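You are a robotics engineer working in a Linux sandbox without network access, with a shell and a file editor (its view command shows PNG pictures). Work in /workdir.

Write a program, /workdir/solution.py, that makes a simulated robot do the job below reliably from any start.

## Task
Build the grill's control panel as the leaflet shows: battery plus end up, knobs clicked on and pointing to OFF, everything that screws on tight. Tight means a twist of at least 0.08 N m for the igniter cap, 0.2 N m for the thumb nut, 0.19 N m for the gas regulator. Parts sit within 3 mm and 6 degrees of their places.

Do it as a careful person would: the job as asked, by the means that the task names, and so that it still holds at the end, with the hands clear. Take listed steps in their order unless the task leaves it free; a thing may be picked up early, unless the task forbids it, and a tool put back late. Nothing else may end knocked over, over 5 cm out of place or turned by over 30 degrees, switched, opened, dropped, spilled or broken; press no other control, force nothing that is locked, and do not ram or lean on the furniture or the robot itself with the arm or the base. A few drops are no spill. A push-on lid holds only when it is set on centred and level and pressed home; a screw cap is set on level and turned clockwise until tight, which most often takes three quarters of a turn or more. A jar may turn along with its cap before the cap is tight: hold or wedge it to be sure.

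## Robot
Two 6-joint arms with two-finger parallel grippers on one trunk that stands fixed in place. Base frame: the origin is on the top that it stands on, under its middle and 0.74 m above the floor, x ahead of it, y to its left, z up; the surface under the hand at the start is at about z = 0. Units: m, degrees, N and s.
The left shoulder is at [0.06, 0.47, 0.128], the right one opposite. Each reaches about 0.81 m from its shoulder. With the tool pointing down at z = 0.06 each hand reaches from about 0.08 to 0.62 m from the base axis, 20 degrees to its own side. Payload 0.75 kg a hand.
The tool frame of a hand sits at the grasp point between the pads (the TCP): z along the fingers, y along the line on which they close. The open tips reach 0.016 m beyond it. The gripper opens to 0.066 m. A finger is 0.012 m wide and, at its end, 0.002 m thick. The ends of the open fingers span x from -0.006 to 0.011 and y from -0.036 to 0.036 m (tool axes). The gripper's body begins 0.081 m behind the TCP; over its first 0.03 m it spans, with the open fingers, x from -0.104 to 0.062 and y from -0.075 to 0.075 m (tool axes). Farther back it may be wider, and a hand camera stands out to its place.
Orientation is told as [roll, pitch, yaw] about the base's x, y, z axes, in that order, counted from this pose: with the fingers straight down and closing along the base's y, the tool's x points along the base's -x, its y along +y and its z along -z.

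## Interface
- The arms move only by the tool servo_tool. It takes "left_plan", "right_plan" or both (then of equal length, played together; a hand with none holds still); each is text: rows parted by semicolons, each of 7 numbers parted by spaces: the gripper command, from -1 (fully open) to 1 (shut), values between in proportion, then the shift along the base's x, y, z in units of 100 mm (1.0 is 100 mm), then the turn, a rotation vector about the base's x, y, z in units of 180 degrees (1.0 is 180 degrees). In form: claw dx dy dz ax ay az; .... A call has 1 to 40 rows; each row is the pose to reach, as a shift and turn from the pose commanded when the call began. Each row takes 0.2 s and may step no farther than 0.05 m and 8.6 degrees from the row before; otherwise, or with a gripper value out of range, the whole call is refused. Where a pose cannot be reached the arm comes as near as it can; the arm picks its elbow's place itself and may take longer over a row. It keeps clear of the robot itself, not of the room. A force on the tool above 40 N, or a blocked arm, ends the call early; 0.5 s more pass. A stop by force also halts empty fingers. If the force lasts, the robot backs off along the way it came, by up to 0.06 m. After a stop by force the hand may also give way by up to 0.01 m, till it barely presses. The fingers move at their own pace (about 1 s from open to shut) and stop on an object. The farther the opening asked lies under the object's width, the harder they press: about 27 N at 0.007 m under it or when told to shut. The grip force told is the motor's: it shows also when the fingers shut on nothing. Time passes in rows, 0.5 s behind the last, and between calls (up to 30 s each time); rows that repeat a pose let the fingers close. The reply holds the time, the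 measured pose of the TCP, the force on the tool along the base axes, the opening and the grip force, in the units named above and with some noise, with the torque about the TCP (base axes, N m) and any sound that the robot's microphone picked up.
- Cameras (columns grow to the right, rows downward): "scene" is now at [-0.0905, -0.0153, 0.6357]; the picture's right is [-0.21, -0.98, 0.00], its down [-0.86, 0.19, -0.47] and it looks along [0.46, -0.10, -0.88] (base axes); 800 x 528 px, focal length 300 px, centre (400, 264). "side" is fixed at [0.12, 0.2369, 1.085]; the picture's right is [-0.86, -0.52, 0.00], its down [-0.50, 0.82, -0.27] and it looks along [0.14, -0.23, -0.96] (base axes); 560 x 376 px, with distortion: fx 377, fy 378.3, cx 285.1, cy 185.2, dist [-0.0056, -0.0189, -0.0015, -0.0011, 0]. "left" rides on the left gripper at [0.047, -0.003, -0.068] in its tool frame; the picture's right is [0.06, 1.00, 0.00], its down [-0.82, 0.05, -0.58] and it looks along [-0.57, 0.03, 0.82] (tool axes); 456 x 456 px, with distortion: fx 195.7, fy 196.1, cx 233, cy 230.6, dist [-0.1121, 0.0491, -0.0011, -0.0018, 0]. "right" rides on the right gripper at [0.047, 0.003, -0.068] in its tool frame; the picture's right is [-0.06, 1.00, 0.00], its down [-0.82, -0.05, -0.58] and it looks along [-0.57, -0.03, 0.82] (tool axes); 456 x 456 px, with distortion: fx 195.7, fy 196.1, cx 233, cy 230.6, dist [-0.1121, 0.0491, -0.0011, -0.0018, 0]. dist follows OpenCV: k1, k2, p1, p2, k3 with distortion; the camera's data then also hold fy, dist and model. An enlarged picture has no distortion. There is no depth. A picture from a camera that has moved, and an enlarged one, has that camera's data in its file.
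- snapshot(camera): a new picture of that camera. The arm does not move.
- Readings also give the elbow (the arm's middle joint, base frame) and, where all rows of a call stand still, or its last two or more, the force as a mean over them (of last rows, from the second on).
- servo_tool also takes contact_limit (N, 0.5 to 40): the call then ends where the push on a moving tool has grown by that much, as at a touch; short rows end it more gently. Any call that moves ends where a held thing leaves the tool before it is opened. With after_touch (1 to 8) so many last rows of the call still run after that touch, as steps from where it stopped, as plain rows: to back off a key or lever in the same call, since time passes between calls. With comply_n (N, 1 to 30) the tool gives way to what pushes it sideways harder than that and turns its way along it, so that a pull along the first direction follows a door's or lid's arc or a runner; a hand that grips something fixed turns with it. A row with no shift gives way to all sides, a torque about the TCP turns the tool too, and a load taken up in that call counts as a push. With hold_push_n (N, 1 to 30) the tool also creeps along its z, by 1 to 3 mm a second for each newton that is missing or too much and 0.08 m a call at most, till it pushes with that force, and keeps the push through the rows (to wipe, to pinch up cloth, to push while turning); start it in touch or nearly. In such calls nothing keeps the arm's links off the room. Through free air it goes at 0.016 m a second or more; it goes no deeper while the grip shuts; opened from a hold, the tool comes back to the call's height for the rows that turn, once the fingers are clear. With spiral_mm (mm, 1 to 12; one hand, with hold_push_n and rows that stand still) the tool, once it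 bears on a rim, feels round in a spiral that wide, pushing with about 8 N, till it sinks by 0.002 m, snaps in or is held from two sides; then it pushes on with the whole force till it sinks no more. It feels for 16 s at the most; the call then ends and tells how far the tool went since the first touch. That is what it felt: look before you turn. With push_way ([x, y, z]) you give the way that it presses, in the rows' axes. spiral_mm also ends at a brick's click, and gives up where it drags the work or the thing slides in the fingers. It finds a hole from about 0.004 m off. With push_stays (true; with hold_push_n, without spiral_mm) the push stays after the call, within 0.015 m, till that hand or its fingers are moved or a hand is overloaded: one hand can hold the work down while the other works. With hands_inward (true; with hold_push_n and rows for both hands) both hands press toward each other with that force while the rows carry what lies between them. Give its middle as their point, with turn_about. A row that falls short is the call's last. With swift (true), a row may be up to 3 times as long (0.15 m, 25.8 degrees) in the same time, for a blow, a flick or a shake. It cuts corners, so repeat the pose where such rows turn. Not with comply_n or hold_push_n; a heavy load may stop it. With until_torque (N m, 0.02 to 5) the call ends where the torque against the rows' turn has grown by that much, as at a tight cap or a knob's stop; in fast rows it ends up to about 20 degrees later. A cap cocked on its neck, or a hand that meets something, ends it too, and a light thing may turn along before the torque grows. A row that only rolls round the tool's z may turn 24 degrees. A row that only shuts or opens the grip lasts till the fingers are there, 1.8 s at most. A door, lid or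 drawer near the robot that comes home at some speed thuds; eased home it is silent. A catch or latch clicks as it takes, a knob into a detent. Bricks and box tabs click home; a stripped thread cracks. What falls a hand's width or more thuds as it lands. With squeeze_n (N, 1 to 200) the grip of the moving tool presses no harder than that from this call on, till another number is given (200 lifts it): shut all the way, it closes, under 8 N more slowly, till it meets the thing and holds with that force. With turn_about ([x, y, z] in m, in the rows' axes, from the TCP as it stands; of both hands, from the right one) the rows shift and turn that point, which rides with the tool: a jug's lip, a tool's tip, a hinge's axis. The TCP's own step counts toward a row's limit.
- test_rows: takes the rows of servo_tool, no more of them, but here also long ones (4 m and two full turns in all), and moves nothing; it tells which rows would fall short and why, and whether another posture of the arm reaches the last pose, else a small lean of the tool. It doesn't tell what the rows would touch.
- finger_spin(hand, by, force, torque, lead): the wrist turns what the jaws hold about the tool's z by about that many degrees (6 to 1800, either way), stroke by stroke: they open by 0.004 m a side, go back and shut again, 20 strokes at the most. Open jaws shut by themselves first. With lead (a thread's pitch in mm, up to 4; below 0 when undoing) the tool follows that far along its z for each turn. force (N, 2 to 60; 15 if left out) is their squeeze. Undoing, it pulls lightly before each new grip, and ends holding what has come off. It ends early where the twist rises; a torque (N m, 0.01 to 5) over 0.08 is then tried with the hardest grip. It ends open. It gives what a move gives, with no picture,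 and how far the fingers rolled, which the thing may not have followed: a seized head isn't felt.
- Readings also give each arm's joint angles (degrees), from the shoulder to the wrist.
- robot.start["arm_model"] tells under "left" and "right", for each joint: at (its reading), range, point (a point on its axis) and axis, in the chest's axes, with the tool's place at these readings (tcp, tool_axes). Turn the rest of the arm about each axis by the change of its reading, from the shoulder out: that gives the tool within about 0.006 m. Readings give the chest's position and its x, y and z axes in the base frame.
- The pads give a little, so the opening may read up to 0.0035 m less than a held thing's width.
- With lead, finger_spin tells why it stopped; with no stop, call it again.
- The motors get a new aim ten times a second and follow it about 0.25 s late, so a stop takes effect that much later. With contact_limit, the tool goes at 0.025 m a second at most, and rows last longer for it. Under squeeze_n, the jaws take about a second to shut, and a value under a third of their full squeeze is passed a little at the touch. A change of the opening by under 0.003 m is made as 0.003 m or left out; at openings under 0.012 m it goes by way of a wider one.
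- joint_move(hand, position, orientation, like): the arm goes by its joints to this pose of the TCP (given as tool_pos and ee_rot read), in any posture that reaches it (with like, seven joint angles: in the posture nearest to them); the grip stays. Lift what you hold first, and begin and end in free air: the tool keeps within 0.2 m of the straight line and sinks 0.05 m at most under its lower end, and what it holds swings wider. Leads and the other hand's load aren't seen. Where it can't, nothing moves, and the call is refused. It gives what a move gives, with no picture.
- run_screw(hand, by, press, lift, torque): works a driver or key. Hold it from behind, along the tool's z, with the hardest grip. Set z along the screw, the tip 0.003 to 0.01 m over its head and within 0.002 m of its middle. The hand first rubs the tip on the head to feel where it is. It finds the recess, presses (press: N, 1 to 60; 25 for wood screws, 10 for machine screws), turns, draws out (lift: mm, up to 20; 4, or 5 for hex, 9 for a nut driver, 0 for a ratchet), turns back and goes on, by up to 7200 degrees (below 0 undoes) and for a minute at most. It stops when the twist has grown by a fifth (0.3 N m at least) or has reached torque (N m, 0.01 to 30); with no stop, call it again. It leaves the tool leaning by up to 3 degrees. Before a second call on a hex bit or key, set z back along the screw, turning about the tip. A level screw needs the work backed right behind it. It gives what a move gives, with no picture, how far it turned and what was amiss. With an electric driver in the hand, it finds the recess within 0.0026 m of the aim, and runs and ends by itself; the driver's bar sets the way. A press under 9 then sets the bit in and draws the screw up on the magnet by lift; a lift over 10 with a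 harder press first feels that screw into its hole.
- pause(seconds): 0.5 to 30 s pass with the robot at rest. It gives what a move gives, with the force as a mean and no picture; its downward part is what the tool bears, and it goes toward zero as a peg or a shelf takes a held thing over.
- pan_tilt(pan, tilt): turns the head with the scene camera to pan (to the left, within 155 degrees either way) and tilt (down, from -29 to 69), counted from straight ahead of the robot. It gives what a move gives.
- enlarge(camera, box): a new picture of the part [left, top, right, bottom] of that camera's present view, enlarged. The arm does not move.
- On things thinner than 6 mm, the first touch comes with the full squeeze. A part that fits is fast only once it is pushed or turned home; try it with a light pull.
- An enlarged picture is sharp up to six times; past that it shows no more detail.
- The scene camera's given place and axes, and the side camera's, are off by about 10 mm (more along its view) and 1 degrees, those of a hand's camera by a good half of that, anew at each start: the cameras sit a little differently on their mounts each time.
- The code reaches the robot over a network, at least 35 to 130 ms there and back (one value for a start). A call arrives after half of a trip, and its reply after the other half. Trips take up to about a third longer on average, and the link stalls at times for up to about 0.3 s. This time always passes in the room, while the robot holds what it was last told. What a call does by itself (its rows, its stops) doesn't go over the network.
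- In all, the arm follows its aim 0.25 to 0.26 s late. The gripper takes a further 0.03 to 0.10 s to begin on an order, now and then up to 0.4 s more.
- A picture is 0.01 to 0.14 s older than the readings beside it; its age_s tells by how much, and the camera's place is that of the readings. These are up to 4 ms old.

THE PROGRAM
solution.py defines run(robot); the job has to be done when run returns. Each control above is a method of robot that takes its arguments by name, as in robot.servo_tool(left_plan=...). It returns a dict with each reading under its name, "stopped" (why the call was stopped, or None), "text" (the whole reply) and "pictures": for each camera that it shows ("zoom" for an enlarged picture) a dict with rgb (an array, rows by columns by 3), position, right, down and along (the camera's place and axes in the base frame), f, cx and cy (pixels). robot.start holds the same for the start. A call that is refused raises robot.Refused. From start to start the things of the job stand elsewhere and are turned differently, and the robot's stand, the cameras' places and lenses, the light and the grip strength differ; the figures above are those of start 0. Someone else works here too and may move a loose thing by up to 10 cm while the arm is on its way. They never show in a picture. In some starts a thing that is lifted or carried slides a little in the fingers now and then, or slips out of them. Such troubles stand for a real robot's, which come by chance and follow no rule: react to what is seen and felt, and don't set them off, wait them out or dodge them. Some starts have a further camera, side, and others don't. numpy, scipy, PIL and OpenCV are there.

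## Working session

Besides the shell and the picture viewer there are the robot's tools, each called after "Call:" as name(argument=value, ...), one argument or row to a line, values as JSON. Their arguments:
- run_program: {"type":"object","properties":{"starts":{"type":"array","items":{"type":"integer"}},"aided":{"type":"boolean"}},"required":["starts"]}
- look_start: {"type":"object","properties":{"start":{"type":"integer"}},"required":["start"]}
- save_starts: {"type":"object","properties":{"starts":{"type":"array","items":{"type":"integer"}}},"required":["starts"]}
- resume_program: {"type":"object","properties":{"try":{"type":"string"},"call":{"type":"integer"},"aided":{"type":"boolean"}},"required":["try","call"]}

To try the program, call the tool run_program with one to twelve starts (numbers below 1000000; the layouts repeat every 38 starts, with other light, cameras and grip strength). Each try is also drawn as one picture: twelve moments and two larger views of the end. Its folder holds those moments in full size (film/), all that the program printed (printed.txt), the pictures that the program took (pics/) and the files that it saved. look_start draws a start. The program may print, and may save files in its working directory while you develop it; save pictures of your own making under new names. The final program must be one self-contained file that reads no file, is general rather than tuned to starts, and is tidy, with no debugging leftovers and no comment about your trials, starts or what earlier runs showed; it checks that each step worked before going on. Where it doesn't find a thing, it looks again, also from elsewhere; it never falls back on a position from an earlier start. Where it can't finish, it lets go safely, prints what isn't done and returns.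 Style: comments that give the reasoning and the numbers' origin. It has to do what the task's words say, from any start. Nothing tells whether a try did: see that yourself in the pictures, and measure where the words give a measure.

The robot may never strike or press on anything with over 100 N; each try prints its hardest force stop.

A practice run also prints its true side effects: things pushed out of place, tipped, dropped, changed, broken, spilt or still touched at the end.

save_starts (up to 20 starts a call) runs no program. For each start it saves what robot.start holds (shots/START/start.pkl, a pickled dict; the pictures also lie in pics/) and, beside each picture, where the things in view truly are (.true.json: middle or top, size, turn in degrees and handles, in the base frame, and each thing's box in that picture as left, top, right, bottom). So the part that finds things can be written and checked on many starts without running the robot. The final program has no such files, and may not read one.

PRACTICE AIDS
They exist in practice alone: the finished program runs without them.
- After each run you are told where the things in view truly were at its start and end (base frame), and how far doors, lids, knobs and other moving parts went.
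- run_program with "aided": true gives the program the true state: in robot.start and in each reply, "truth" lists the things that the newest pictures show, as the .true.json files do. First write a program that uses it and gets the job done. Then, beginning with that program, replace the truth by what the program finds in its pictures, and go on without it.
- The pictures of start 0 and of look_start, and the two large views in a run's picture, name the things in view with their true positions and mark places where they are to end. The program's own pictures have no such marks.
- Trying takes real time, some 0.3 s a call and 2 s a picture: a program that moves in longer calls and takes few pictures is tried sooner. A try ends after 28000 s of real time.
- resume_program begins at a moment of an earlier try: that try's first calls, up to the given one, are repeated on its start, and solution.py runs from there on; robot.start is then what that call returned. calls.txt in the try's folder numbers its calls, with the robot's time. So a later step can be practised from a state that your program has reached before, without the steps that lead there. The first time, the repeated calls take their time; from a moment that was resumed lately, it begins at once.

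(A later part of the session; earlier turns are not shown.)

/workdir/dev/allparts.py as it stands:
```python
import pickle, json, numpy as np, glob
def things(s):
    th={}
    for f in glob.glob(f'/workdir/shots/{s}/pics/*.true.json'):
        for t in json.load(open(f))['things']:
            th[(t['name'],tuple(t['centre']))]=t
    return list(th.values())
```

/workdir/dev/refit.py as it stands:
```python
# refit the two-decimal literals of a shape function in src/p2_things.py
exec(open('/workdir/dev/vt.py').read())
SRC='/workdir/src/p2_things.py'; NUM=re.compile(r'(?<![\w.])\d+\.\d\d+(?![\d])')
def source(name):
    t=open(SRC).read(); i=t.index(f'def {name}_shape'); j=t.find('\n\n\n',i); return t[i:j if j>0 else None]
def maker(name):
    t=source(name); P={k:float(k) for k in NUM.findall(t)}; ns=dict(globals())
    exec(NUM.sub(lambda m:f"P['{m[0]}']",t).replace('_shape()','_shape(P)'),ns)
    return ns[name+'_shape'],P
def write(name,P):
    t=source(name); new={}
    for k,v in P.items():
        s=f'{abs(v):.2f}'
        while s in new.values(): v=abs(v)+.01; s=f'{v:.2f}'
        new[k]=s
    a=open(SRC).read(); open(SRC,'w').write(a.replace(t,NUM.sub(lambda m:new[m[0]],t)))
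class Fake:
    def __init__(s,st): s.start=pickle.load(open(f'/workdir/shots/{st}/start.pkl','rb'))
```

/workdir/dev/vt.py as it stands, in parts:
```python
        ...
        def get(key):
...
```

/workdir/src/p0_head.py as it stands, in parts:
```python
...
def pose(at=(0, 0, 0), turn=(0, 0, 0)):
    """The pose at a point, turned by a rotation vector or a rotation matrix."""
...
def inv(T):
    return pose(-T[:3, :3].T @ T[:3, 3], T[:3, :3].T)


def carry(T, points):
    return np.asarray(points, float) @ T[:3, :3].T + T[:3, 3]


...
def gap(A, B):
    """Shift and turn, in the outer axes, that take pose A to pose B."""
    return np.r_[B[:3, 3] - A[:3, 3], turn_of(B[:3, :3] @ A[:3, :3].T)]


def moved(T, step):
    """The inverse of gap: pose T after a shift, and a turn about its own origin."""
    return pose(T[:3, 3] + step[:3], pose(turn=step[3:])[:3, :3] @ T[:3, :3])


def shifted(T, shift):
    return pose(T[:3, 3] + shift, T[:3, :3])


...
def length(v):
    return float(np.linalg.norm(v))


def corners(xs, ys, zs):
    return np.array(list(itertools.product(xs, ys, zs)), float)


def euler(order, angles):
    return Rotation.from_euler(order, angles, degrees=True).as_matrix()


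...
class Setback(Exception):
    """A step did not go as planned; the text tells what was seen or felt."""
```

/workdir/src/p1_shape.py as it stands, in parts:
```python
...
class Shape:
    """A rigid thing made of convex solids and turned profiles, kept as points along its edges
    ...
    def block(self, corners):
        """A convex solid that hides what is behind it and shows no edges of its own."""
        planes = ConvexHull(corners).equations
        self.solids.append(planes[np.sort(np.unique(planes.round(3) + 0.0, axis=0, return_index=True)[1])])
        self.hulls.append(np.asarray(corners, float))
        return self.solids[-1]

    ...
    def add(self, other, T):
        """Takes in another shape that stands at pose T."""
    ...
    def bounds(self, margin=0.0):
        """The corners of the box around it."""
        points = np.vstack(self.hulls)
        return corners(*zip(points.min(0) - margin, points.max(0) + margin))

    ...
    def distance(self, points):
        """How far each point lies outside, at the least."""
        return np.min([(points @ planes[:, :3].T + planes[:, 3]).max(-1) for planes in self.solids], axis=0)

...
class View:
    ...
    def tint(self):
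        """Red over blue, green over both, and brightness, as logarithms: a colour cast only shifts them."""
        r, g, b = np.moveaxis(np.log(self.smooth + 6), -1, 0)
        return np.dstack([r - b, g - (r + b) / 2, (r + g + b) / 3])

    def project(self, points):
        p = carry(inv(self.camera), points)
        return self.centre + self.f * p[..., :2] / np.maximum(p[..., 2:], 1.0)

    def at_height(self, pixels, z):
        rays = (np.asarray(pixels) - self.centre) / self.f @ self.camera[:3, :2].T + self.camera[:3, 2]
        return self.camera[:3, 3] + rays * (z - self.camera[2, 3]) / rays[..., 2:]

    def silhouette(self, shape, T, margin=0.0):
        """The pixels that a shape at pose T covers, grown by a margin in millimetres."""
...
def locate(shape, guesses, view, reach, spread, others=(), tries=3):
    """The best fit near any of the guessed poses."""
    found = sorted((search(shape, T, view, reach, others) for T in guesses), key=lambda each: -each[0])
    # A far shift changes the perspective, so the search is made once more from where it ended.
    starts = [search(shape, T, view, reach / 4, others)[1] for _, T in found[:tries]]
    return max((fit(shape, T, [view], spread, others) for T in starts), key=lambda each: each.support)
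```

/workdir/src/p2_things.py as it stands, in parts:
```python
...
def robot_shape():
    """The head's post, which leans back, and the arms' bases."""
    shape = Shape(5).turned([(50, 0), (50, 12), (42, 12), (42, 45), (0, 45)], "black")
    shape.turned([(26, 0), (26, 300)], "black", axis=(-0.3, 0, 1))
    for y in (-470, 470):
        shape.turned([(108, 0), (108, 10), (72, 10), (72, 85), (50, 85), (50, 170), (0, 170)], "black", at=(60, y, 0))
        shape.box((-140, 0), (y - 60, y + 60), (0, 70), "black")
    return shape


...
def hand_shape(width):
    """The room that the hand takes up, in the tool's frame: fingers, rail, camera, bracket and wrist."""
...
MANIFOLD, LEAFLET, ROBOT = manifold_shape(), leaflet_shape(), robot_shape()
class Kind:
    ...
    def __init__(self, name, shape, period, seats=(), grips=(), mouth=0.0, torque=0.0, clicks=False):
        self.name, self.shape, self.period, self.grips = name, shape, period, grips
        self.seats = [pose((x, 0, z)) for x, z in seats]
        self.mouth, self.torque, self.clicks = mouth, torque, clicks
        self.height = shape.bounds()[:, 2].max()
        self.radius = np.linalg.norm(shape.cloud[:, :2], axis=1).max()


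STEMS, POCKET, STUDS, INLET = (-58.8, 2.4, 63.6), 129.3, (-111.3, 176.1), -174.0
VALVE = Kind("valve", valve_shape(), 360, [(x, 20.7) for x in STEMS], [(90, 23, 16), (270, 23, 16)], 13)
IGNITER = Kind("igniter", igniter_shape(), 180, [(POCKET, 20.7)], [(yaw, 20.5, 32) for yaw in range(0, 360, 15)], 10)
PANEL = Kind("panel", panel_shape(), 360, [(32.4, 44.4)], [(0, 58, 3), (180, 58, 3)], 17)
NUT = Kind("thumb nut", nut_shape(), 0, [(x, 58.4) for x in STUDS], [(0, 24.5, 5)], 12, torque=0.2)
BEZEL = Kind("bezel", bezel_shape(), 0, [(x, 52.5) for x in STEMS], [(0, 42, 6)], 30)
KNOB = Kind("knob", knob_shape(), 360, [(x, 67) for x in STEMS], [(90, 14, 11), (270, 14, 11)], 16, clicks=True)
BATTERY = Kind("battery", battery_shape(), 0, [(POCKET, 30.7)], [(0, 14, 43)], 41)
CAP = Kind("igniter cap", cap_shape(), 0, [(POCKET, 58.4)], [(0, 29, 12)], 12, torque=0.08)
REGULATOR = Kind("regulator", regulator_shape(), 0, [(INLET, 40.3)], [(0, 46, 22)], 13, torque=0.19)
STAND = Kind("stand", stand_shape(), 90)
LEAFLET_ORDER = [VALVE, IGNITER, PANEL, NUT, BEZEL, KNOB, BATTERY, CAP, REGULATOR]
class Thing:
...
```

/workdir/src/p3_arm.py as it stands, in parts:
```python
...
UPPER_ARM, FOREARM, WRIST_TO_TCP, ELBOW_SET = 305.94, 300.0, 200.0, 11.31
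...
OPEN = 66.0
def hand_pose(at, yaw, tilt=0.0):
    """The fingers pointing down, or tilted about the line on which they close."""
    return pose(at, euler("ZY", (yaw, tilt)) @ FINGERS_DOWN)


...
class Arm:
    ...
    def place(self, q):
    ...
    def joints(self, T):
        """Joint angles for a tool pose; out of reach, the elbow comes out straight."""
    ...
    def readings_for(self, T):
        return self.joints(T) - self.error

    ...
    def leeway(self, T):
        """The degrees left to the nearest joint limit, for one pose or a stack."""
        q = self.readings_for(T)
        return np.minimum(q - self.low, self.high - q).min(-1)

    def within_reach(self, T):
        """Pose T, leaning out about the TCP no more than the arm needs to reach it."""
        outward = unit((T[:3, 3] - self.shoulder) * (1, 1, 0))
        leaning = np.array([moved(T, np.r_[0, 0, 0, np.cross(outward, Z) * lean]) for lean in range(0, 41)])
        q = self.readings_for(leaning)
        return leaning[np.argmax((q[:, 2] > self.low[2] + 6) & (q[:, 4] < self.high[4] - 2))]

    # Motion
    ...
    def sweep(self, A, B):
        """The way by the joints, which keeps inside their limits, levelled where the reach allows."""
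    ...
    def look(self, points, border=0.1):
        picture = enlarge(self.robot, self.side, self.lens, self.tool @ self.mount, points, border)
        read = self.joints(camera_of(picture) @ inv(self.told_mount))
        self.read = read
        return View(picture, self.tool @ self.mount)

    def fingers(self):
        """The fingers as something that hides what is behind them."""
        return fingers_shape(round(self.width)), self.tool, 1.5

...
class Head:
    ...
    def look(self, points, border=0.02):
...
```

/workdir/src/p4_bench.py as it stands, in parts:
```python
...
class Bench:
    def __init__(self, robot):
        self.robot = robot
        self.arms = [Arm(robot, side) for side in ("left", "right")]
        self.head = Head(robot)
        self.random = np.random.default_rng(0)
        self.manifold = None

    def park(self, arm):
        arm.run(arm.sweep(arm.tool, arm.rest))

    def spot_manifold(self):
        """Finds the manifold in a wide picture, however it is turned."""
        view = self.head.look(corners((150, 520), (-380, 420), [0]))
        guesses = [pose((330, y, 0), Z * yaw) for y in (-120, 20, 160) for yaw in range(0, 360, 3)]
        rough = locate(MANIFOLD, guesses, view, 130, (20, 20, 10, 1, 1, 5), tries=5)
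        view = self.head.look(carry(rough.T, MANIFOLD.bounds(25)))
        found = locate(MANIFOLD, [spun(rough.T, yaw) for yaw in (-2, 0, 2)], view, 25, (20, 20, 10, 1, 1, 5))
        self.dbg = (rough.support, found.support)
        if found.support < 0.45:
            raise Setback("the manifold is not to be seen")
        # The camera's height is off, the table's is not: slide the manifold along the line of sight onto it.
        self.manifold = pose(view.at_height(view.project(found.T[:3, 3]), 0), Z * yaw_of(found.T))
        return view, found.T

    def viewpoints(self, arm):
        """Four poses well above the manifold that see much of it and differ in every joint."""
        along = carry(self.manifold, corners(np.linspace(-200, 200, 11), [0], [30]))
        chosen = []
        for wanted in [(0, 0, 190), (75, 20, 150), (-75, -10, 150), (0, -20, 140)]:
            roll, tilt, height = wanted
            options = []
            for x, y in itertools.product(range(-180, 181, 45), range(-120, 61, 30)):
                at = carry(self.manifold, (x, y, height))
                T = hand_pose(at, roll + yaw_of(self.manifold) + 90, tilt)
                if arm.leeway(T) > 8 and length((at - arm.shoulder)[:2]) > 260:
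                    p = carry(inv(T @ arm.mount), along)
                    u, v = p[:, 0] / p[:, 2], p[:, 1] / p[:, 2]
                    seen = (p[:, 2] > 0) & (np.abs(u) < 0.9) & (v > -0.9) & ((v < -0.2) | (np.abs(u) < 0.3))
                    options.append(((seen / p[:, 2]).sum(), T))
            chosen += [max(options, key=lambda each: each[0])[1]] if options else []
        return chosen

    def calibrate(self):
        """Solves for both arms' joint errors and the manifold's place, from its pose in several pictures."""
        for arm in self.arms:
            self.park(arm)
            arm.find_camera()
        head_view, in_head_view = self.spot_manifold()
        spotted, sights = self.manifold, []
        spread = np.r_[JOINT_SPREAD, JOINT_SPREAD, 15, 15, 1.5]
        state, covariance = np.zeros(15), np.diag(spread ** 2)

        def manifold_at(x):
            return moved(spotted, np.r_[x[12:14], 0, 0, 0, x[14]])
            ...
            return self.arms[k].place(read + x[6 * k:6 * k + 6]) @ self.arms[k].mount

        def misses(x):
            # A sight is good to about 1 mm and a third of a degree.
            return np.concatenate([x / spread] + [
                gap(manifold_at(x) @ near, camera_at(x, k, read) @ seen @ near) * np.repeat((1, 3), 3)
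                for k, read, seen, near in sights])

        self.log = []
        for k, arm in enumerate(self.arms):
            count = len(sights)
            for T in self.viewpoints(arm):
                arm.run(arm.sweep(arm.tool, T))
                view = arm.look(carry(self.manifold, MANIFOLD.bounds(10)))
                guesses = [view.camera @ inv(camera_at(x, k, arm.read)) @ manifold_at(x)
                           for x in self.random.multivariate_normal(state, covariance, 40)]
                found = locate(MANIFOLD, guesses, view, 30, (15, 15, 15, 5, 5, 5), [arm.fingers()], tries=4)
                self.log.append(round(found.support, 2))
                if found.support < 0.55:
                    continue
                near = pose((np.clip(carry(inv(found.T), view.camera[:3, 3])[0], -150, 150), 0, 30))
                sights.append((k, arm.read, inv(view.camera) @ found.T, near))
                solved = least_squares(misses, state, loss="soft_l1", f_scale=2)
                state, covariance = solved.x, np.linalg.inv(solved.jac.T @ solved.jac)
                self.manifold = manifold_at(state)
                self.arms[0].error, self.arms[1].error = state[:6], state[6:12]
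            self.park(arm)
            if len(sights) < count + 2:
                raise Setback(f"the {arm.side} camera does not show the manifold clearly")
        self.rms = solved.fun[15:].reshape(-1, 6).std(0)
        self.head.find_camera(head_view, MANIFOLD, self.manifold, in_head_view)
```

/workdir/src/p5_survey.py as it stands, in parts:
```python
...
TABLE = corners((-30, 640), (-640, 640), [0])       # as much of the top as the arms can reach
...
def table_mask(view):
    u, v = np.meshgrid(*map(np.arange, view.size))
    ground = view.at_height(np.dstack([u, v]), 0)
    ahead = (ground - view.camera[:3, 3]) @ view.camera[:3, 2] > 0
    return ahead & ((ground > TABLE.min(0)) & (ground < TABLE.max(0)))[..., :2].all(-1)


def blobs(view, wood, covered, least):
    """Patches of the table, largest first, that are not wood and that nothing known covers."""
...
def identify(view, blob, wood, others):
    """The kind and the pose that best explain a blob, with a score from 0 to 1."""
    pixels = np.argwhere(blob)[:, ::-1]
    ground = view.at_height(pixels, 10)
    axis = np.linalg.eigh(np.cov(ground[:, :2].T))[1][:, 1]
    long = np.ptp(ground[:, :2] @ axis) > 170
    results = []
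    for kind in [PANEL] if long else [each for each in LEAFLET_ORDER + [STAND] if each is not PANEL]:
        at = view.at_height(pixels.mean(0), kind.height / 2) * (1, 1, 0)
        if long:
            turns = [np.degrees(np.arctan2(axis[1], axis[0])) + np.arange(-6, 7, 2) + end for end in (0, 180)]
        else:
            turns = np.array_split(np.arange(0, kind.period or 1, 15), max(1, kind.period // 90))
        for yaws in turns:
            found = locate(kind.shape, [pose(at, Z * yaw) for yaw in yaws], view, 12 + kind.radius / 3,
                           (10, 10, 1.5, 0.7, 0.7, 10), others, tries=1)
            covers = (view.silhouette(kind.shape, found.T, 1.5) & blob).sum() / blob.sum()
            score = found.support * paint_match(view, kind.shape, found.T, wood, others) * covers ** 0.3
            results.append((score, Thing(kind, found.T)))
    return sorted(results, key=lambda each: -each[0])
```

View /workdir/dev/v2.png

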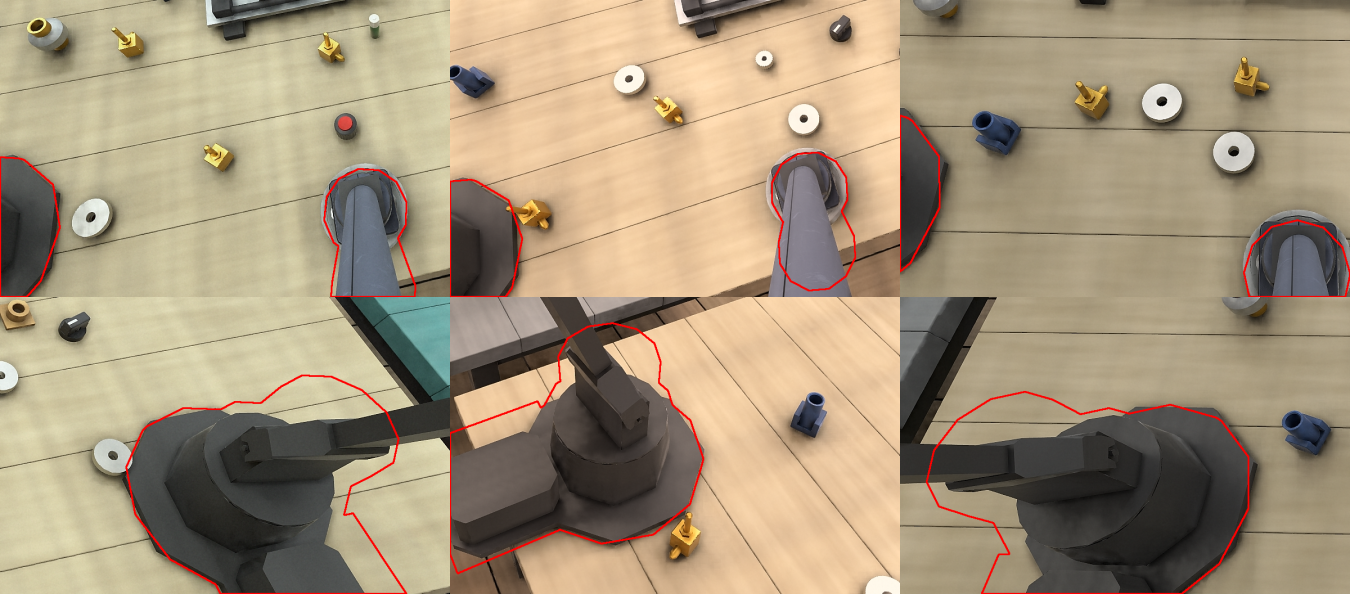

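```bash
cd /workdir && python3 - <<'E'
s=open('src/p2_things.py').read()
s=s.replace("[(50, 0), (50, 12), (42, 12), (42, 45), (0, 45)]","[(56, 0), (56, 12), (45, 12), (45, 45), (0, 45)]")
s=s.replace('''        self.radius = np.linalg.norm(shape.cloud[:, :2], axis=1).max()
''','''        self.radius = np.linalg.norm(shape.cloud[:, :2], axis=1).max()
        self.turns = np.array([pose(turn=Z * yaw) for yaw in range(0, 360, period or 15)])
''')
s=s.replace('[(0, 42, 6)], 30)','[(0, 42, 7.5)], 30)')
open('src/p2_things.py','w').write(s)

s=open('src/p3_arm.py').read()
s=s.replace('''        q = self.readings_for(T)
        return np.minimum(q - self.low, self.high - q).min(-1)
''','''        q = self.readings_for(T)
        # Rolled toward the forearm, the hand's bracket takes up about 20 degrees of the wrist's bend.
        bracket = 106 + np.maximum(0, 150 - np.abs(q[..., 5])) - q[..., 4]
        return np.minimum(np.minimum(q - self.low, self.high - q).min(-1), bracket)
''')
s=s.replace('''        leaning = np.array([moved(T, np.r_[0, 0, 0, np.cross(outward, Z) * lean]) for lean in range(0, 41)])
        q = self.readings_for(leaning)
        return leaning[np.argmax((q[:, 2] > self.low[2] + 6) & (q[:, 4] < self.high[4] - 2))]
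''','''        leaning = np.array([moved(T, np.r_[0, 0, 0, np.cross(outward, Z) * lean]) for lean in np.arange(0, 40, 0.5)])
        return leaning[np.argmax(np.minimum(self.leeway(leaning), 1.5))]
''')
s=s.replace('''    def fingers(self):''','''    def upper_arm(self):
        shape = Shape()
        elbow = self.shoulder + UPPER_ARM * euler("ZY", (self.read[0], self.read[1]))[:, 2]
        shape.block(np.vstack([end + corners(*[(-28, 28)] * 3) for end in (self.shoulder, elbow)]))
        return shape

    def fingers(self):''')
open('src/p3_arm.py','w').write(s)

s=open('src/p4_bench.py').read()
s=s.replace('''        self.manifold = None

    def park(self, arm):
        arm.run(arm.sweep(arm.tool, arm.rest))
''','''        self.manifold = self.leaflet = None
        self.loose = []                     # things on the table
        self.mounted = []                   # things on the manifold, with poses in its frame
        self.work = MANIFOLD                # the manifold with all that is on it

    def scenery(self, but=None):
        """Everything that stands about, as (shape, pose)."""
        return [(self.work, self.manifold), (LEAFLET, self.leaflet), (ROBOT, pose())] + [
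            (thing.kind.shape, thing.T) for thing in self.loose if thing is not but]
''')
s=s.replace("self.park(arm)","arm.run(arm.sweep(arm.tool, arm.rest))")
s=s.replace("        self.dbg = (rough.support, found.support)\n","").replace("        self.log = []\n","").replace("                self.log.append(round(found.support, 2))\n","").replace("        self.rms = solved.fun[15:].reshape(-1, 6).std(0)\n","")
s=s.replace('''    def viewpoints(self, arm):''','''    def spot_leaflet(self):
        view = self.head.look(carry(self.manifold, corners((-340, 340), (150, 450), (0, 270))))
        guesses = [self.manifold @ pose((x, 250, 0), Z * yaw) for x in (-100, 100) for yaw in range(-30, 31, 2)]
        self.leaflet = locate(LEAFLET, guesses, view, 120, (20, 20, 3, 1, 1, 4)).T

    def viewpoints(self, arm):''')
open('src/p4_bench.py','w').write(s)

s=open('src/p5_survey.py').read()
s=s.replace('''    return sorted(results, key=lambda each: -each[0])
''','''    return max(results, key=lambda each: each[0])


class Survey:
    """Takes stock of the table: each patch that nothing known explains is looked at closely."""

    def __init__(self, bench):
        self.bench = bench

    def covered(self, view):
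        """Pixels that are off the table or show something known."""
        shapes = self.bench.scenery() + [(arm.upper_arm(), pose()) for arm in self.bench.arms]
        return ~table_mask(view) | np.any([view.silhouette(shape, T, 5) for shape, T in shapes], axis=0)

    def scan(self, look, view, wood, least):
        bench, done = self.bench, np.zeros(view.rgb.shape[:2], bool)
        for _ in range(25):
            left = blobs(view, wood, self.covered(view) | done, least)
            if not left:
                break
            ground = view.at_height(np.argwhere(left[0])[:, ::-1], 10)
            close = look(corners(*zip(ground.min(0) - 35, ground.max(0) + 35)))
            u, v = np.clip(close.project(ground), 0, close.size - 1).astype(int).T
            blob = max(blobs(close, wood, self.covered(close), 40), key=lambda each: each[v, u].sum(), default=None)
            if blob is None or not blob[v, u].any():
                done |= left[0]
                continue
            score, thing = identify(close, blob, wood, [(shape, T, 1) for shape, T in bench.scenery()])
            if score > 0.42 and all(length((thing.T - other.T)[:3, 3]) > 12 for other in bench.loose):
                bench.loose.append(thing)
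                if (view.silhouette(thing.kind.shape, thing.T, 5) & left[0]).any():
                    continue
            done |= left[0]

    def run(self):
        head = self.bench.head
        self.bench.loose = []
        wide = head.look(TABLE * (1, 0.8, 1))
        wood = np.median(wide.tint[~self.covered(wide)], axis=0)
        # The panel is taken from the wide picture, where it lies whole; small things need closer ones.
        self.scan(head.look, wide, wood, 6000)
        for y, x in itertools.product((-640, -320, 0, 320), (-30, 305)):
            self.scan(head.look, head.look(corners((x, x + 335), (y, y + 320), (0, 30)), 0), wood, 70)
''')
open('src/p5_survey.py','w').write(s)
E
cat > src/p6_plan.py <<'E'


# ---------------------------------------------------------------------------------------------
# Planning: which hand, which grip, and by which way
# ---------------------------------------------------------------------------------------------

TRAVEL_HEIGHT = 115.0       # the finished work is under 100 mm high
TILTS = range(-45, 46, 5)


class Grip:
    """How a hand takes a part: G is the tool's pose in the part's frame."""

    def __init__(self, arm, kind, yaw, width, tip, tilt):
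        self.arm, self.width, self.tilt = arm, width, tilt
        self.opening = min(width + 20, OPEN)
        turn = hand_pose((0, 0, 0), yaw, tilt)
        # The middle of the pads lies 3 mm off the roll axis; a part that is to spin belongs on the axis.
        pad = carry(turn, (1 if kind.torque and not tilt else 3, 0, 11))
        lowest = carry(turn, [(-2, 0, 16), (8, 0, 16)])[:, 2].min()
        self.G = shifted(turn, (-pad[0], -pad[1], tip - lowest))
        self.clear = kind.height - tip + 8      # the rise that takes the fingers off the part
        self.cost = tilt ** 2 / 40


def clearance(cloud, T, shapes):
    """How near the shapes, given in the frame T, come to the cloud's points."""
    points = carry(inv(T), cloud[np.abs(cloud - T[:3, 3]).max(1) < 260])
    least = 60.0
    for shape in shapes:
        box = shape.bounds(least)
        near = points[((points > box[0]) & (points < box[-1])).all(1)]
        least = min(least, shape.distance(near).min()) if len(near) else least
    return least


def lowest_point(T, shapes):
    return min(carry(T, np.vstack(shape.hulls))[:, 2].min() for shape in shapes)


def strain(arm, poses, rise):
    """A cost for working near the joints' limits, at the poses and on the way down to them."""
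    leeway = np.minimum(arm.leeway(poses), arm.leeway(pose(Z * rise) @ poses))
    return np.where(leeway > 2, 60 / np.maximum(leeway, 2), np.inf)


class Planner:
    def __init__(self, bench):
        self.bench = bench
        self.refused = []           # hand poses that the robot could not take

    def cloud(self, but=None):
        return np.vstack([carry(T, shape.cloud) for shape, T in self.bench.scenery(but)])

    def best_turn(self, grip, parts, rise, opening, cloud):
        """Of a part's like poses, the one at which the hand works with most ease: (cost, pose)."""
        tools = parts @ grip.G
        strains = strain(grip.arm, tools, rise)
        hand = hand_shape(round(opening))
        best = np.inf, None
        for k in np.argsort(strains):
            if strains[k] >= best[0]:
                break
            if any(length(gap(tools[k], T)) < 25 for T in self.refused):
                continue
            over_table = carry(tools[k], np.vstack(hand.hulls[4:]))[:, 2].min() - 8
            room = min(over_table, *(clearance(cloud, shifted(tools[k], Z * up), [hand]) for up in (0, rise)))
            if room > 1 and strains[k] + 40 / room < best[0]:
                best = strains[k] + 40 / room, parts[k]
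        return best

    def plan(self, thing, seat):
        """(cost, grip, the part's pose to take it at, the pose to bring it to, whether that is its seat)."""
        kind, cloud = thing.kind, self.cloud(but=thing)
        starts, ends, plans = {}, {}, []
        for arm, (yaw, width, tip), tilt in itertools.product(self.bench.arms, kind.grips, TILTS):
            grip = Grip(arm, kind, yaw, width, tip, tilt)
            start = self.best_turn(grip, thing.T @ kind.turns, grip.clear, grip.opening, cloud)
            end = (np.inf, None) if kind.torque and tilt else self.best_turn(
                grip, self.bench.manifold @ seat @ kind.turns, kind.mouth + 10, width + 10, cloud)
            plans.append((2 * grip.cost + start[0] + end[0], grip, start[1], end[1], True))
            for options, (cost, T) in ((starts, start), (ends, end)):
                if cost + grip.cost < options.get((arm, tilt), [np.inf])[0]:
                    options[arm, tilt] = cost + grip.cost, grip, T
        best = min(plans, key=lambda each: each[0])
        if best[0] > 60 and starts and ends:
            best = min([best] + self.relays(kind, list(starts.values()), list(ends.values()), cloud),
                       key=lambda each: each[0])
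        return best

    def relays(self, kind, starts, ends, cloud):
        """Plans that set the part down on a free place, from where another grip can mount it."""
        floor = np.full((160, 280), 255, np.uint8)      # 5 mm cells
        origin = np.array([-50, -700])
        cells = np.round((cloud[cloud[:, 2] < TRAVEL_HEIGHT, :2] - origin) / 5).astype(int)
        floor[tuple(np.clip(cells, 0, np.array(floor.shape) - 1).T)] = 0
        free = 5 * cv2.distanceTransform(floor, cv2.DIST_L2, 5)
        spots = np.array([[pose((x, y, 0), Z * yaw) for yaw in range(0, 360, 15)]
                          for x in range(140, 541, 20) for y in range(-420, 421, 20)])
        foot = kind.shape.cloud[::len(kind.shape.cloud) // 80 + 1]
        cells = np.round((spots[..., :2, :2] @ foot[:, :2].T + spots[..., :2, 3:] - origin[:, None]) / 5).astype(int)
        room = free[np.clip(cells[..., 0, :], 0, 159), np.clip(cells[..., 1, :], 0, 279)].min(-1)
        usable = room > 10
        if not usable.any():
            return []
        choices = []
        for options in (starts, ends):
            costs = np.full((len(options), *usable.shape), np.inf)
            for row, (cost, grip, _) in zip(costs, options):
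                row[usable] = cost + grip.cost + strain(grip.arm, spots[usable] @ grip.G, grip.clear)
            choices.append(costs if kind.period else costs.min(2, keepdims=True))
        bound = choices[0].min(0) + choices[1].min(0) + 400 / np.maximum(room if kind.period else room[:, :1], 1)
        plans = []
        for spot, yaw in zip(*np.unravel_index(np.argsort(bound, axis=None)[:40], bound.shape)):
            legs = []
            for options, costs in zip((starts, ends), choices):
                cost, grip, T = options[np.argmin(costs[:, spot, yaw])]
                ease, there = self.best_turn(grip, spots[spot, yaw] @ kind.turns, grip.clear, grip.opening, cloud)
                legs.append((cost + grip.cost + ease, grip, T, there))
            if np.isfinite(bound[spot, yaw]):
                plans.append((legs[0][0] + legs[1][0] + 400 / room[spot, yaw], *legs[0][1:], False))
        return plans

    def rise(self, arm, T, shapes):
        """Poses from T straight up to the travel height."""
        poses = [T]
        while lowest_point(poses[-1], shapes) < TRAVEL_HEIGHT:
            poses.append(arm.within_reach(shifted(T, Z * 4 * len(poses))))
        return poses

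    def route(self, arm, start, goal, load=None, but=None):
        """Joint readings that lead up, over and down to the goal, clear of everything."""
        shapes = [hand_shape(round(arm.width))] + ([load] if load else [])
        up, down = self.rise(arm, start, shapes), self.rise(arm, goal, shapes)[::-1]
        ends = arm.joints(np.array([up[-1], down[0]]))
        # Where the direct way is not clear, the hand turns over the open middle of its own side.
        inward = np.sign(-arm.shoulder[1])
        middle = [arm.place((45 * inward, 0, 90, 0, 90, roll)) for roll in ends[:, 5]]
        middle = [pose(T[:3, 3] * (1, 1, 0) + 220 * Z, T[:3, :3]) for T in middle]
        cloud, routes = self.cloud(but), []
        for vias in ([], middle[:1], middle[1:], middle):
            stops = [up[-1], *vias, down[0]]
            over = np.vstack([arm.sweep(a, b) for a, b in zip(stops, stops[1:])])
            poses = arm.place(over[::2] + arm.error)
            room = min(min(clearance(cloud, T, shapes), lowest_point(T, shapes) - 80) for T in poses)
            routes.append((room, over))
            if room > 14:
                break
        room, over = max(routes, key=lambda each: each[0])
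        if room < 2:
            raise Setback(f"there is no clear way for the {arm.side} arm")
        return np.vstack([arm.readings_for(np.array(up)), over, arm.readings_for(np.array(down))])
E
cat > dev/t19.py <<'E'
exec(open('/workdir/dev/refit.py').read())
from allparts import things
NAME={'gas valve':VALVE,'knob bezel':BEZEL,'burner knob':KNOB,'thumb nut':NUT,'spark igniter':IGNITER,'igniter battery':BATTERY,'front panel':PANEL,'igniter cap':CAP,'gas regulator':REGULATOR}
def world(s):
    b=Bench(Fake(s)); th={(t['name'],round(t['centre'][0],2),round(t['centre'][1],2)):t for t in things(s)+things(s+38)}.values()
    for t in th:
        T=pose((t['centre'][0]*1000,t['centre'][1]*1000,0),Z*t['yaw'])
        if t['name']=='gas manifold': b.manifold=T
        elif t['name'] in NAME and all(length((T-o.T)[:3,3])>15 for o in b.loose): b.loose.append(Thing(NAME[t['name']],T@pose((0,-6.3,0)) if t['name']=='gas valve' else T))
    b.leaflet=b.manifold@pose((0,max(225,max(carry(inv(b.manifold)@o.T,o.kind.shape.cloud)[:,1].max() for o in b.loose if abs(carry(inv(b.manifold),o.T[:3,3])[0])<230)+15),0))
    b.loose.append(Thing(STAND,b.manifold@pose((235,10,0))))
    return b
def sim(b):
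    P=Planner(b); out=[]
    for kind in LEAFLET_ORDER:
        for seat in kind.seats:
            o=''
            for it in range(4):
                c=[t for t in b.loose if t.kind is kind]
                if not c: o='(none)'; break
                th,(cost,g,A,B,fin)=min(((t,P.plan(t,seat)) for t in c),key=lambda e:e[1][0])
                if not np.isfinite(cost): o+='FAIL'+str(c[0].T[:2,3].round()); b.loose.remove(th); break
                o+=f"{g.arm.side[0]}{g.tilt}:{cost:.0f}"+('' if fin else '>')
                try:
                    P.route(g.arm,g.arm.rest,shifted(A@g.G,Z*g.clear)); P.route(g.arm,A@g.G,shifted(B@g.G,Z*(kind.mouth+10 if fin else 10)),Shape().add(kind.shape,inv(g.G)),th)
                except Setback as e: o+='NOWAY'
                if fin: b.loose.remove(th); b.work=Shape().add(b.work,pose()).add(kind.shape,seat); break
                th.T=B
            out.append(kind.name[:3]+' '+o)
    return out
if __name__=='__main__':
  for s in map(int,sys.argv[1:]):
    t0=time.time(); o=sim(world(s)); print(s,round(time.time()-t0),'|'.join(o),flush=True)
E
timeout 550 python3 dev/t19.py 0 1 2
```

```text
0 62 val l0:19|val l5:28|val l15:66>r0:21|ign l30:57|pan l5:16|thu r10:38>l0:18|thu r0:15|bez r-5:15|bez r10:24|bez l20:48|kno r-5:12|kno r0:10|kno r0:10|bat r0:28|ign r25:63>r0:8|reg (none)
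1 78 val l0:20|val r-20:48|val l0:45>r5:26|ign l15:46>r0:11|pan r5:12|thu r10:33>r0:14|thu r15:44>r0:12|bez l0:13|bez l-15:34|bez r25:62|kno r0:10|kno r0:10|kno r0:10|bat r10:31|ign r0:10|reg (none)
2 68 val l0:20|val l20:50|val l10:62>r0:22|ign l-5:33>r0:9|pan r0:9|thu l0:29|thu r10:37>r0:12|bez l0:13|bez l-15:35|bez r25:60|kno r0:11|kno r0:15|kno r5:16|bat r0:24|ign r0:8|reg (none)
```

```bash
cd /workdir && python3 - <<'E'
s=open('src/p6_plan.py').read()
s=s.replace("TILTS = range(-45, 46, 5)","TILTS = sorted(range(-45, 46, 5), key=abs)")
s=s.replace('''        for arm, (yaw, width, tip), tilt in itertools.product(self.bench.arms, kind.grips, TILTS):
            grip = Grip(arm, kind, yaw, width, tip, tilt)
''','''        for tilt, arm, (yaw, width, tip) in itertools.product(TILTS, self.bench.arms, kind.grips):
            grip = Grip(arm, kind, yaw, width, tip, tilt)
            if any(cost < min(2 * grip.cost + 8, RELAY) for cost, *_ in plans):
                break
''').replace("if best[0] > 60 and","if best[0] > RELAY and").replace("TILTS = sorted","RELAY = 60.0                # a grip that costs more is weighed against setting the part down between\nTILTS = sorted")
s=s.replace('''    points = carry(inv(T), cloud[np.abs(cloud - T[:3, 3]).max(1) < 260])
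    least = 60.0
    for shape in shapes:
        box = shape.bounds(least)
        near = points[((points > box[0]) & (points < box[-1])).all(1)]
        least = min(least, shape.distance(near).min()) if len(near) else least
    return least
''','''    least = 30.0
    for shape in shapes:
        box = carry(T, shape.bounds(least))
        near = np.all([(axis > low) & (axis < high) for axis, low, high in zip(cloud.T, box.min(0), box.max(0))], 0)
        if near.any():
            least = min(least, shape.distance(carry(inv(T), cloud[near])).min())
    return least
''')
s=s.replace("return np.vstack([carry(T, shape.cloud) for shape, T in self.bench.scenery(but)])","return np.asfortranarray(np.vstack([carry(T, shape.cloud) for shape, T in self.bench.scenery(but)]))")
open('src/p6_plan.py','w').write(s)
s=open('src/p1_shape.py').read()
s=s.replace("(points @ planes[:, :3].T + planes[:, 3]).max(-1) for planes","(planes[:, :3] @ points.T + planes[:, 3:]).max(0) for planes")
open('src/p1_shape.py','w').write(s)
E
export OMP_NUM_THREADS=1 OPENBLAS_NUM_THREADS=1; python3 -m cProfile -s tottime dev/t19.py 0 2>&1 | head -22 | cut -c1-170
```

```text
0 17 val l0:20|val l5:28|val l15:67>r0:21|ign l30:57|pan l5:16|thu r10:39>l0:18|thu r0:15|bez r-5:15|bez r10:24|bez l20:48|kno r-5:13|kno r0:11|kno r0:10|bat r0:29|ign r2
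         16638508 function calls (16376032 primitive calls) in 17.095 seconds

   Ordered by: internal time

   ncalls  tottime  percall  cumtime  percall filename:lineno(function)
     9477    2.579    0.000    2.608    0.000 p0_head.py:82(euler)
    21667    2.074    0.000    2.892    0.000 p1_shape.py:136(distance)
   404658    1.283    0.000    1.283    0.000 {method 'reduce' of 'numpy.ufunc' objects}
    24056    1.051    0.000    5.336    0.000 p6_plan.py:27(clearance)
   222413    0.942    0.000    0.942    0.000 {Rodrigues}
    89473    0.823    0.000    2.748    0.000 numeric.py:1556(cross)
     7671    0.695    0.000    3.508    0.000 p3_arm.py:75(joints)
   537694    0.692    0.000    1.086    0.000 numeric.py:1420(normalize_axis_tuple)
    90640    0.647    0.000    0.985    0.000 _index_tricks_impl.py:344(__getitem__)
   359998    0.562    0.000    2.122    0.000 p0_head.py:22(pose)
    69728    0.499    0.000    0.510    0.000 p0_head.py:35(carry)
   268847    0.465    0.000    1.754    0.000 numeric.py:1482(moveaxis)
   359999    0.407    0.000    0.568    0.000 _twodim_base_impl.py:176(eye)
        6    0.308    0.051    7.515    1.252 p6_plan.py:94(relays)
    88960    0.218    0.000    1.184    0.000 p0_head.py:48(moved)
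     1112    0.193    0.000    5.272    0.005 p3_arm.py:110(within_reach)
```

```bash
cd /workdir && python3 - <<'E'
s=open('src/p3_arm.py').read()
s=s.replace('''        leaning = np.array([moved(T, np.r_[0, 0, 0, np.cross(outward, Z) * lean]) for lean in np.arange(0, 40, 0.5)])
''','''        turns = Rotation.from_rotvec(np.outer(np.arange(0, 40, 0.5), np.cross(outward, Z)), degrees=True)
        leaning = np.tile(T, (len(turns), 1, 1))
        leaning[:, :3, :3] = turns.as_matrix() @ T[:3, :3]
''')
open('src/p3_arm.py','w').write(s)
s=open('src/p6_plan.py').read()
s=s.replace('''        spots = np.array([[pose((x, y, 0), Z * yaw) for yaw in range(0, 360, 15)]
                          for x in range(140, 541, 20) for y in range(-420, 421, 20)])
''','''        spots = np.array([pose((x, y, 0)) for x in range(140, 541, 20) for y in range(-420, 421, 20)])
        spots = spots[:, None] @ np.array([pose(turn=Z * yaw) for yaw in range(0, 360, 15)])
''')
open('src/p6_plan.py','w').write(s)
E
export OMP_NUM_THREADS=1 OPENBLAS_NUM_THREADS=1; (python3 dev/t19.py 3 4 5 6 7 8 9 10 > /tmp/a.txt &  python3 dev/t19.py 11 12 13 14 15 16 17 18 19 > /tmp/b.txt; wait); cat /tmp/a.txt /tmp/b.txt
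```

```text
3 13 val l0:19|val l0:20|val l5:30|ign l20:31|pan r0:10|thu r0:38>l0:18|thu r0:13|bez l0:13|bez r5:20|bez r10:26|kno r0:34>l0:14|kno r0:14|kno r25:66|bat r0:25|ign r0:10|reg (none)
4 16 val l0:19|val l0:20|val l5:21|ign l0:10|pan l0:9|thu l0:15|thu r20:49>r0:15|bez l0:15|bez l5:19|bez l40:106|kno r5:29>l0:11|kno r10:41>l0:12|kno l30:90>l0:11|bat r10:41|ign r10:31>r0:12|reg (none)
5 15 val l0:22|val l5:23|val l5:28|ign l5:12|pan l0:9|thu r5:37>l0:18|thu r0:16|bez l5:18|bez l10:26|bez l20:43|kno r5:35>l0:15|kno r5:36>l0:15|kno r0:13|bat r0:26|ign r0:10|reg (none)
6 11 val l0:21|val l5:24|val l-5:31|ign l20:57>r0:8|pan r5:16|thu r5:31>l0:15|thu l35:108>r0:14|bez l0:14|bez l5:21|bez r5:22|kno r0:14|kno r0:13|kno r-45:142|bat l30:84|ign r0:14|reg (none)
7 17 val l0:20|val l0:24|val l10:30|ign l10:19|pan l0:10|thu l0:15|thu r15:43>r0:13|bez l5:18|bez l5:20|bez r25:63|kno r5:35>l5:16|kno r-10:21|kno r5:17|bat r0:25|ign r0:10|reg (none)
8 10 val l0:20|val l-20:44|val l5:48>r5:25|ign l10:38>r5:13|pan r0:9|thu r5:38>l0:19|thu r0:15|bez l0:13|bez l-15:34|bez r15:36|kno r0:11|kno r0:10|kno r0:10|bat r0:26|ign r0:9|reg (none)
9 9 val l0:18|val l0:19|val l0:20|ign l10:13|pan l15:27|thu r5:37>l0:18|thu r0:15|bez l0:13|bez l0:13|bez r0:16|kno l5:21|kno r20:41|kno r0:15|bat l20:46|ign r0:14|reg (none)
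10 5 val l0:21|val l-5:23|val FAIL[ 75. 155.]|ign l0:8|pan l0:8|thu l0:15|thu r0:14|bez l0:11|bez l5:16|bez l5:18|kno l5:22|kno r0:34>l0:13|kno l15:40|bat r0:26|ign r0:12|reg (none)
11 14 val l0:18|val l0:20|val l0:22|ign l0:9|pan l0:8|thu r5:36>l0:15|thu r15:42>r0:14|bez l0:13|bez l10:20|bez l10:26|kno r5:34>l0:12|kno r5:35>l0:13|kno r-15:26|bat l5:31|ign r0:10|reg (none)
12 11 val l0:19|val l5:22|val l35:104>l0:20|ign l15:28|pan l5:15|thu r5:37>l0:16|thu r0:15|bez l0:13|bez l0:12|bez r5:15|kno r20:43|kno r0:13|kno r35:106>r0:11|bat r0:25|ign r0:12|reg (none)
13 12 val l0:20|val l0:21|val r5:26|ign l25:50|pan r5:15|thu r10:43>l0:18|thu r35:97>r0:13|bez l0:13|bez r5:17|bez r30:70|kno r0:12|kno r0:11|kno r0:11|bat r0:24|ign r0:10|reg (none)
14 11 val l0:19|val l0:20|val l0:21|ign l10:19|pan l10:17|thu r10:41>l0:18|thu r35:104>r0:13|bez l0:13|bez l0:14|bez r5:14|kno r5:35>l5:16|kno r-10:18|kno r0:11|bat r0:25|ign r0:10|reg (none)
15 19 val l0:18|val l0:19|val l10:33|ign l20:36|pan l0:9|thu r5:36>l0:15|thu r0:15|bez l0:11|bez l15:33|bez r15:31|kno r5:34>l5:15|kno r5:34>l0:12|kno r5:38>l5:16|bat l15:42|ign l0:16|reg (none)
16 16 val l0:19|val l0:20|val l20:57|ign l0:11|pan l0:10|thu r5:32>l0:15|thu r0:15|bez l0:12|bez l25:47|bez r15:41|kno r5:28>l5:13|kno r5:29>l5:14|kno r30:75>r0:12|bat l10:38|ign r20:49>r0:10|reg (none)
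17 6 val l0:19|val l0:21|val r10:34|ign l15:20|pan l0:11|thu l0:16|thu r0:13|bez l0:12|bez r0:12|bez l0:14|kno l5:25|kno r0:12|kno r5:16|bat r0:24|ign r35:96>r0:9|reg (none)
18 9 val l0:18|val l0:19|val l0:20|ign l0:7|pan l0:8|thu l0:19|thu r0:23|bez l5:14|bez l10:29|bez r20:46|kno r0:32>l5:17|kno l-25:55|kno r30:91>l0:11|bat r10:28|ign r20:56>l0:14|reg (none)
19 7 val l0:20|val l0:21|val l10:50>r0:21|ign l25:44|pan r0:11|thu r5:34>l0:16|thu r0:13|bez l5:17|bez r5:15|bez l-15:41|kno r0:12|kno r0:12|kno r0:14|bat r0:24|ign r0:10|reg (none)
```

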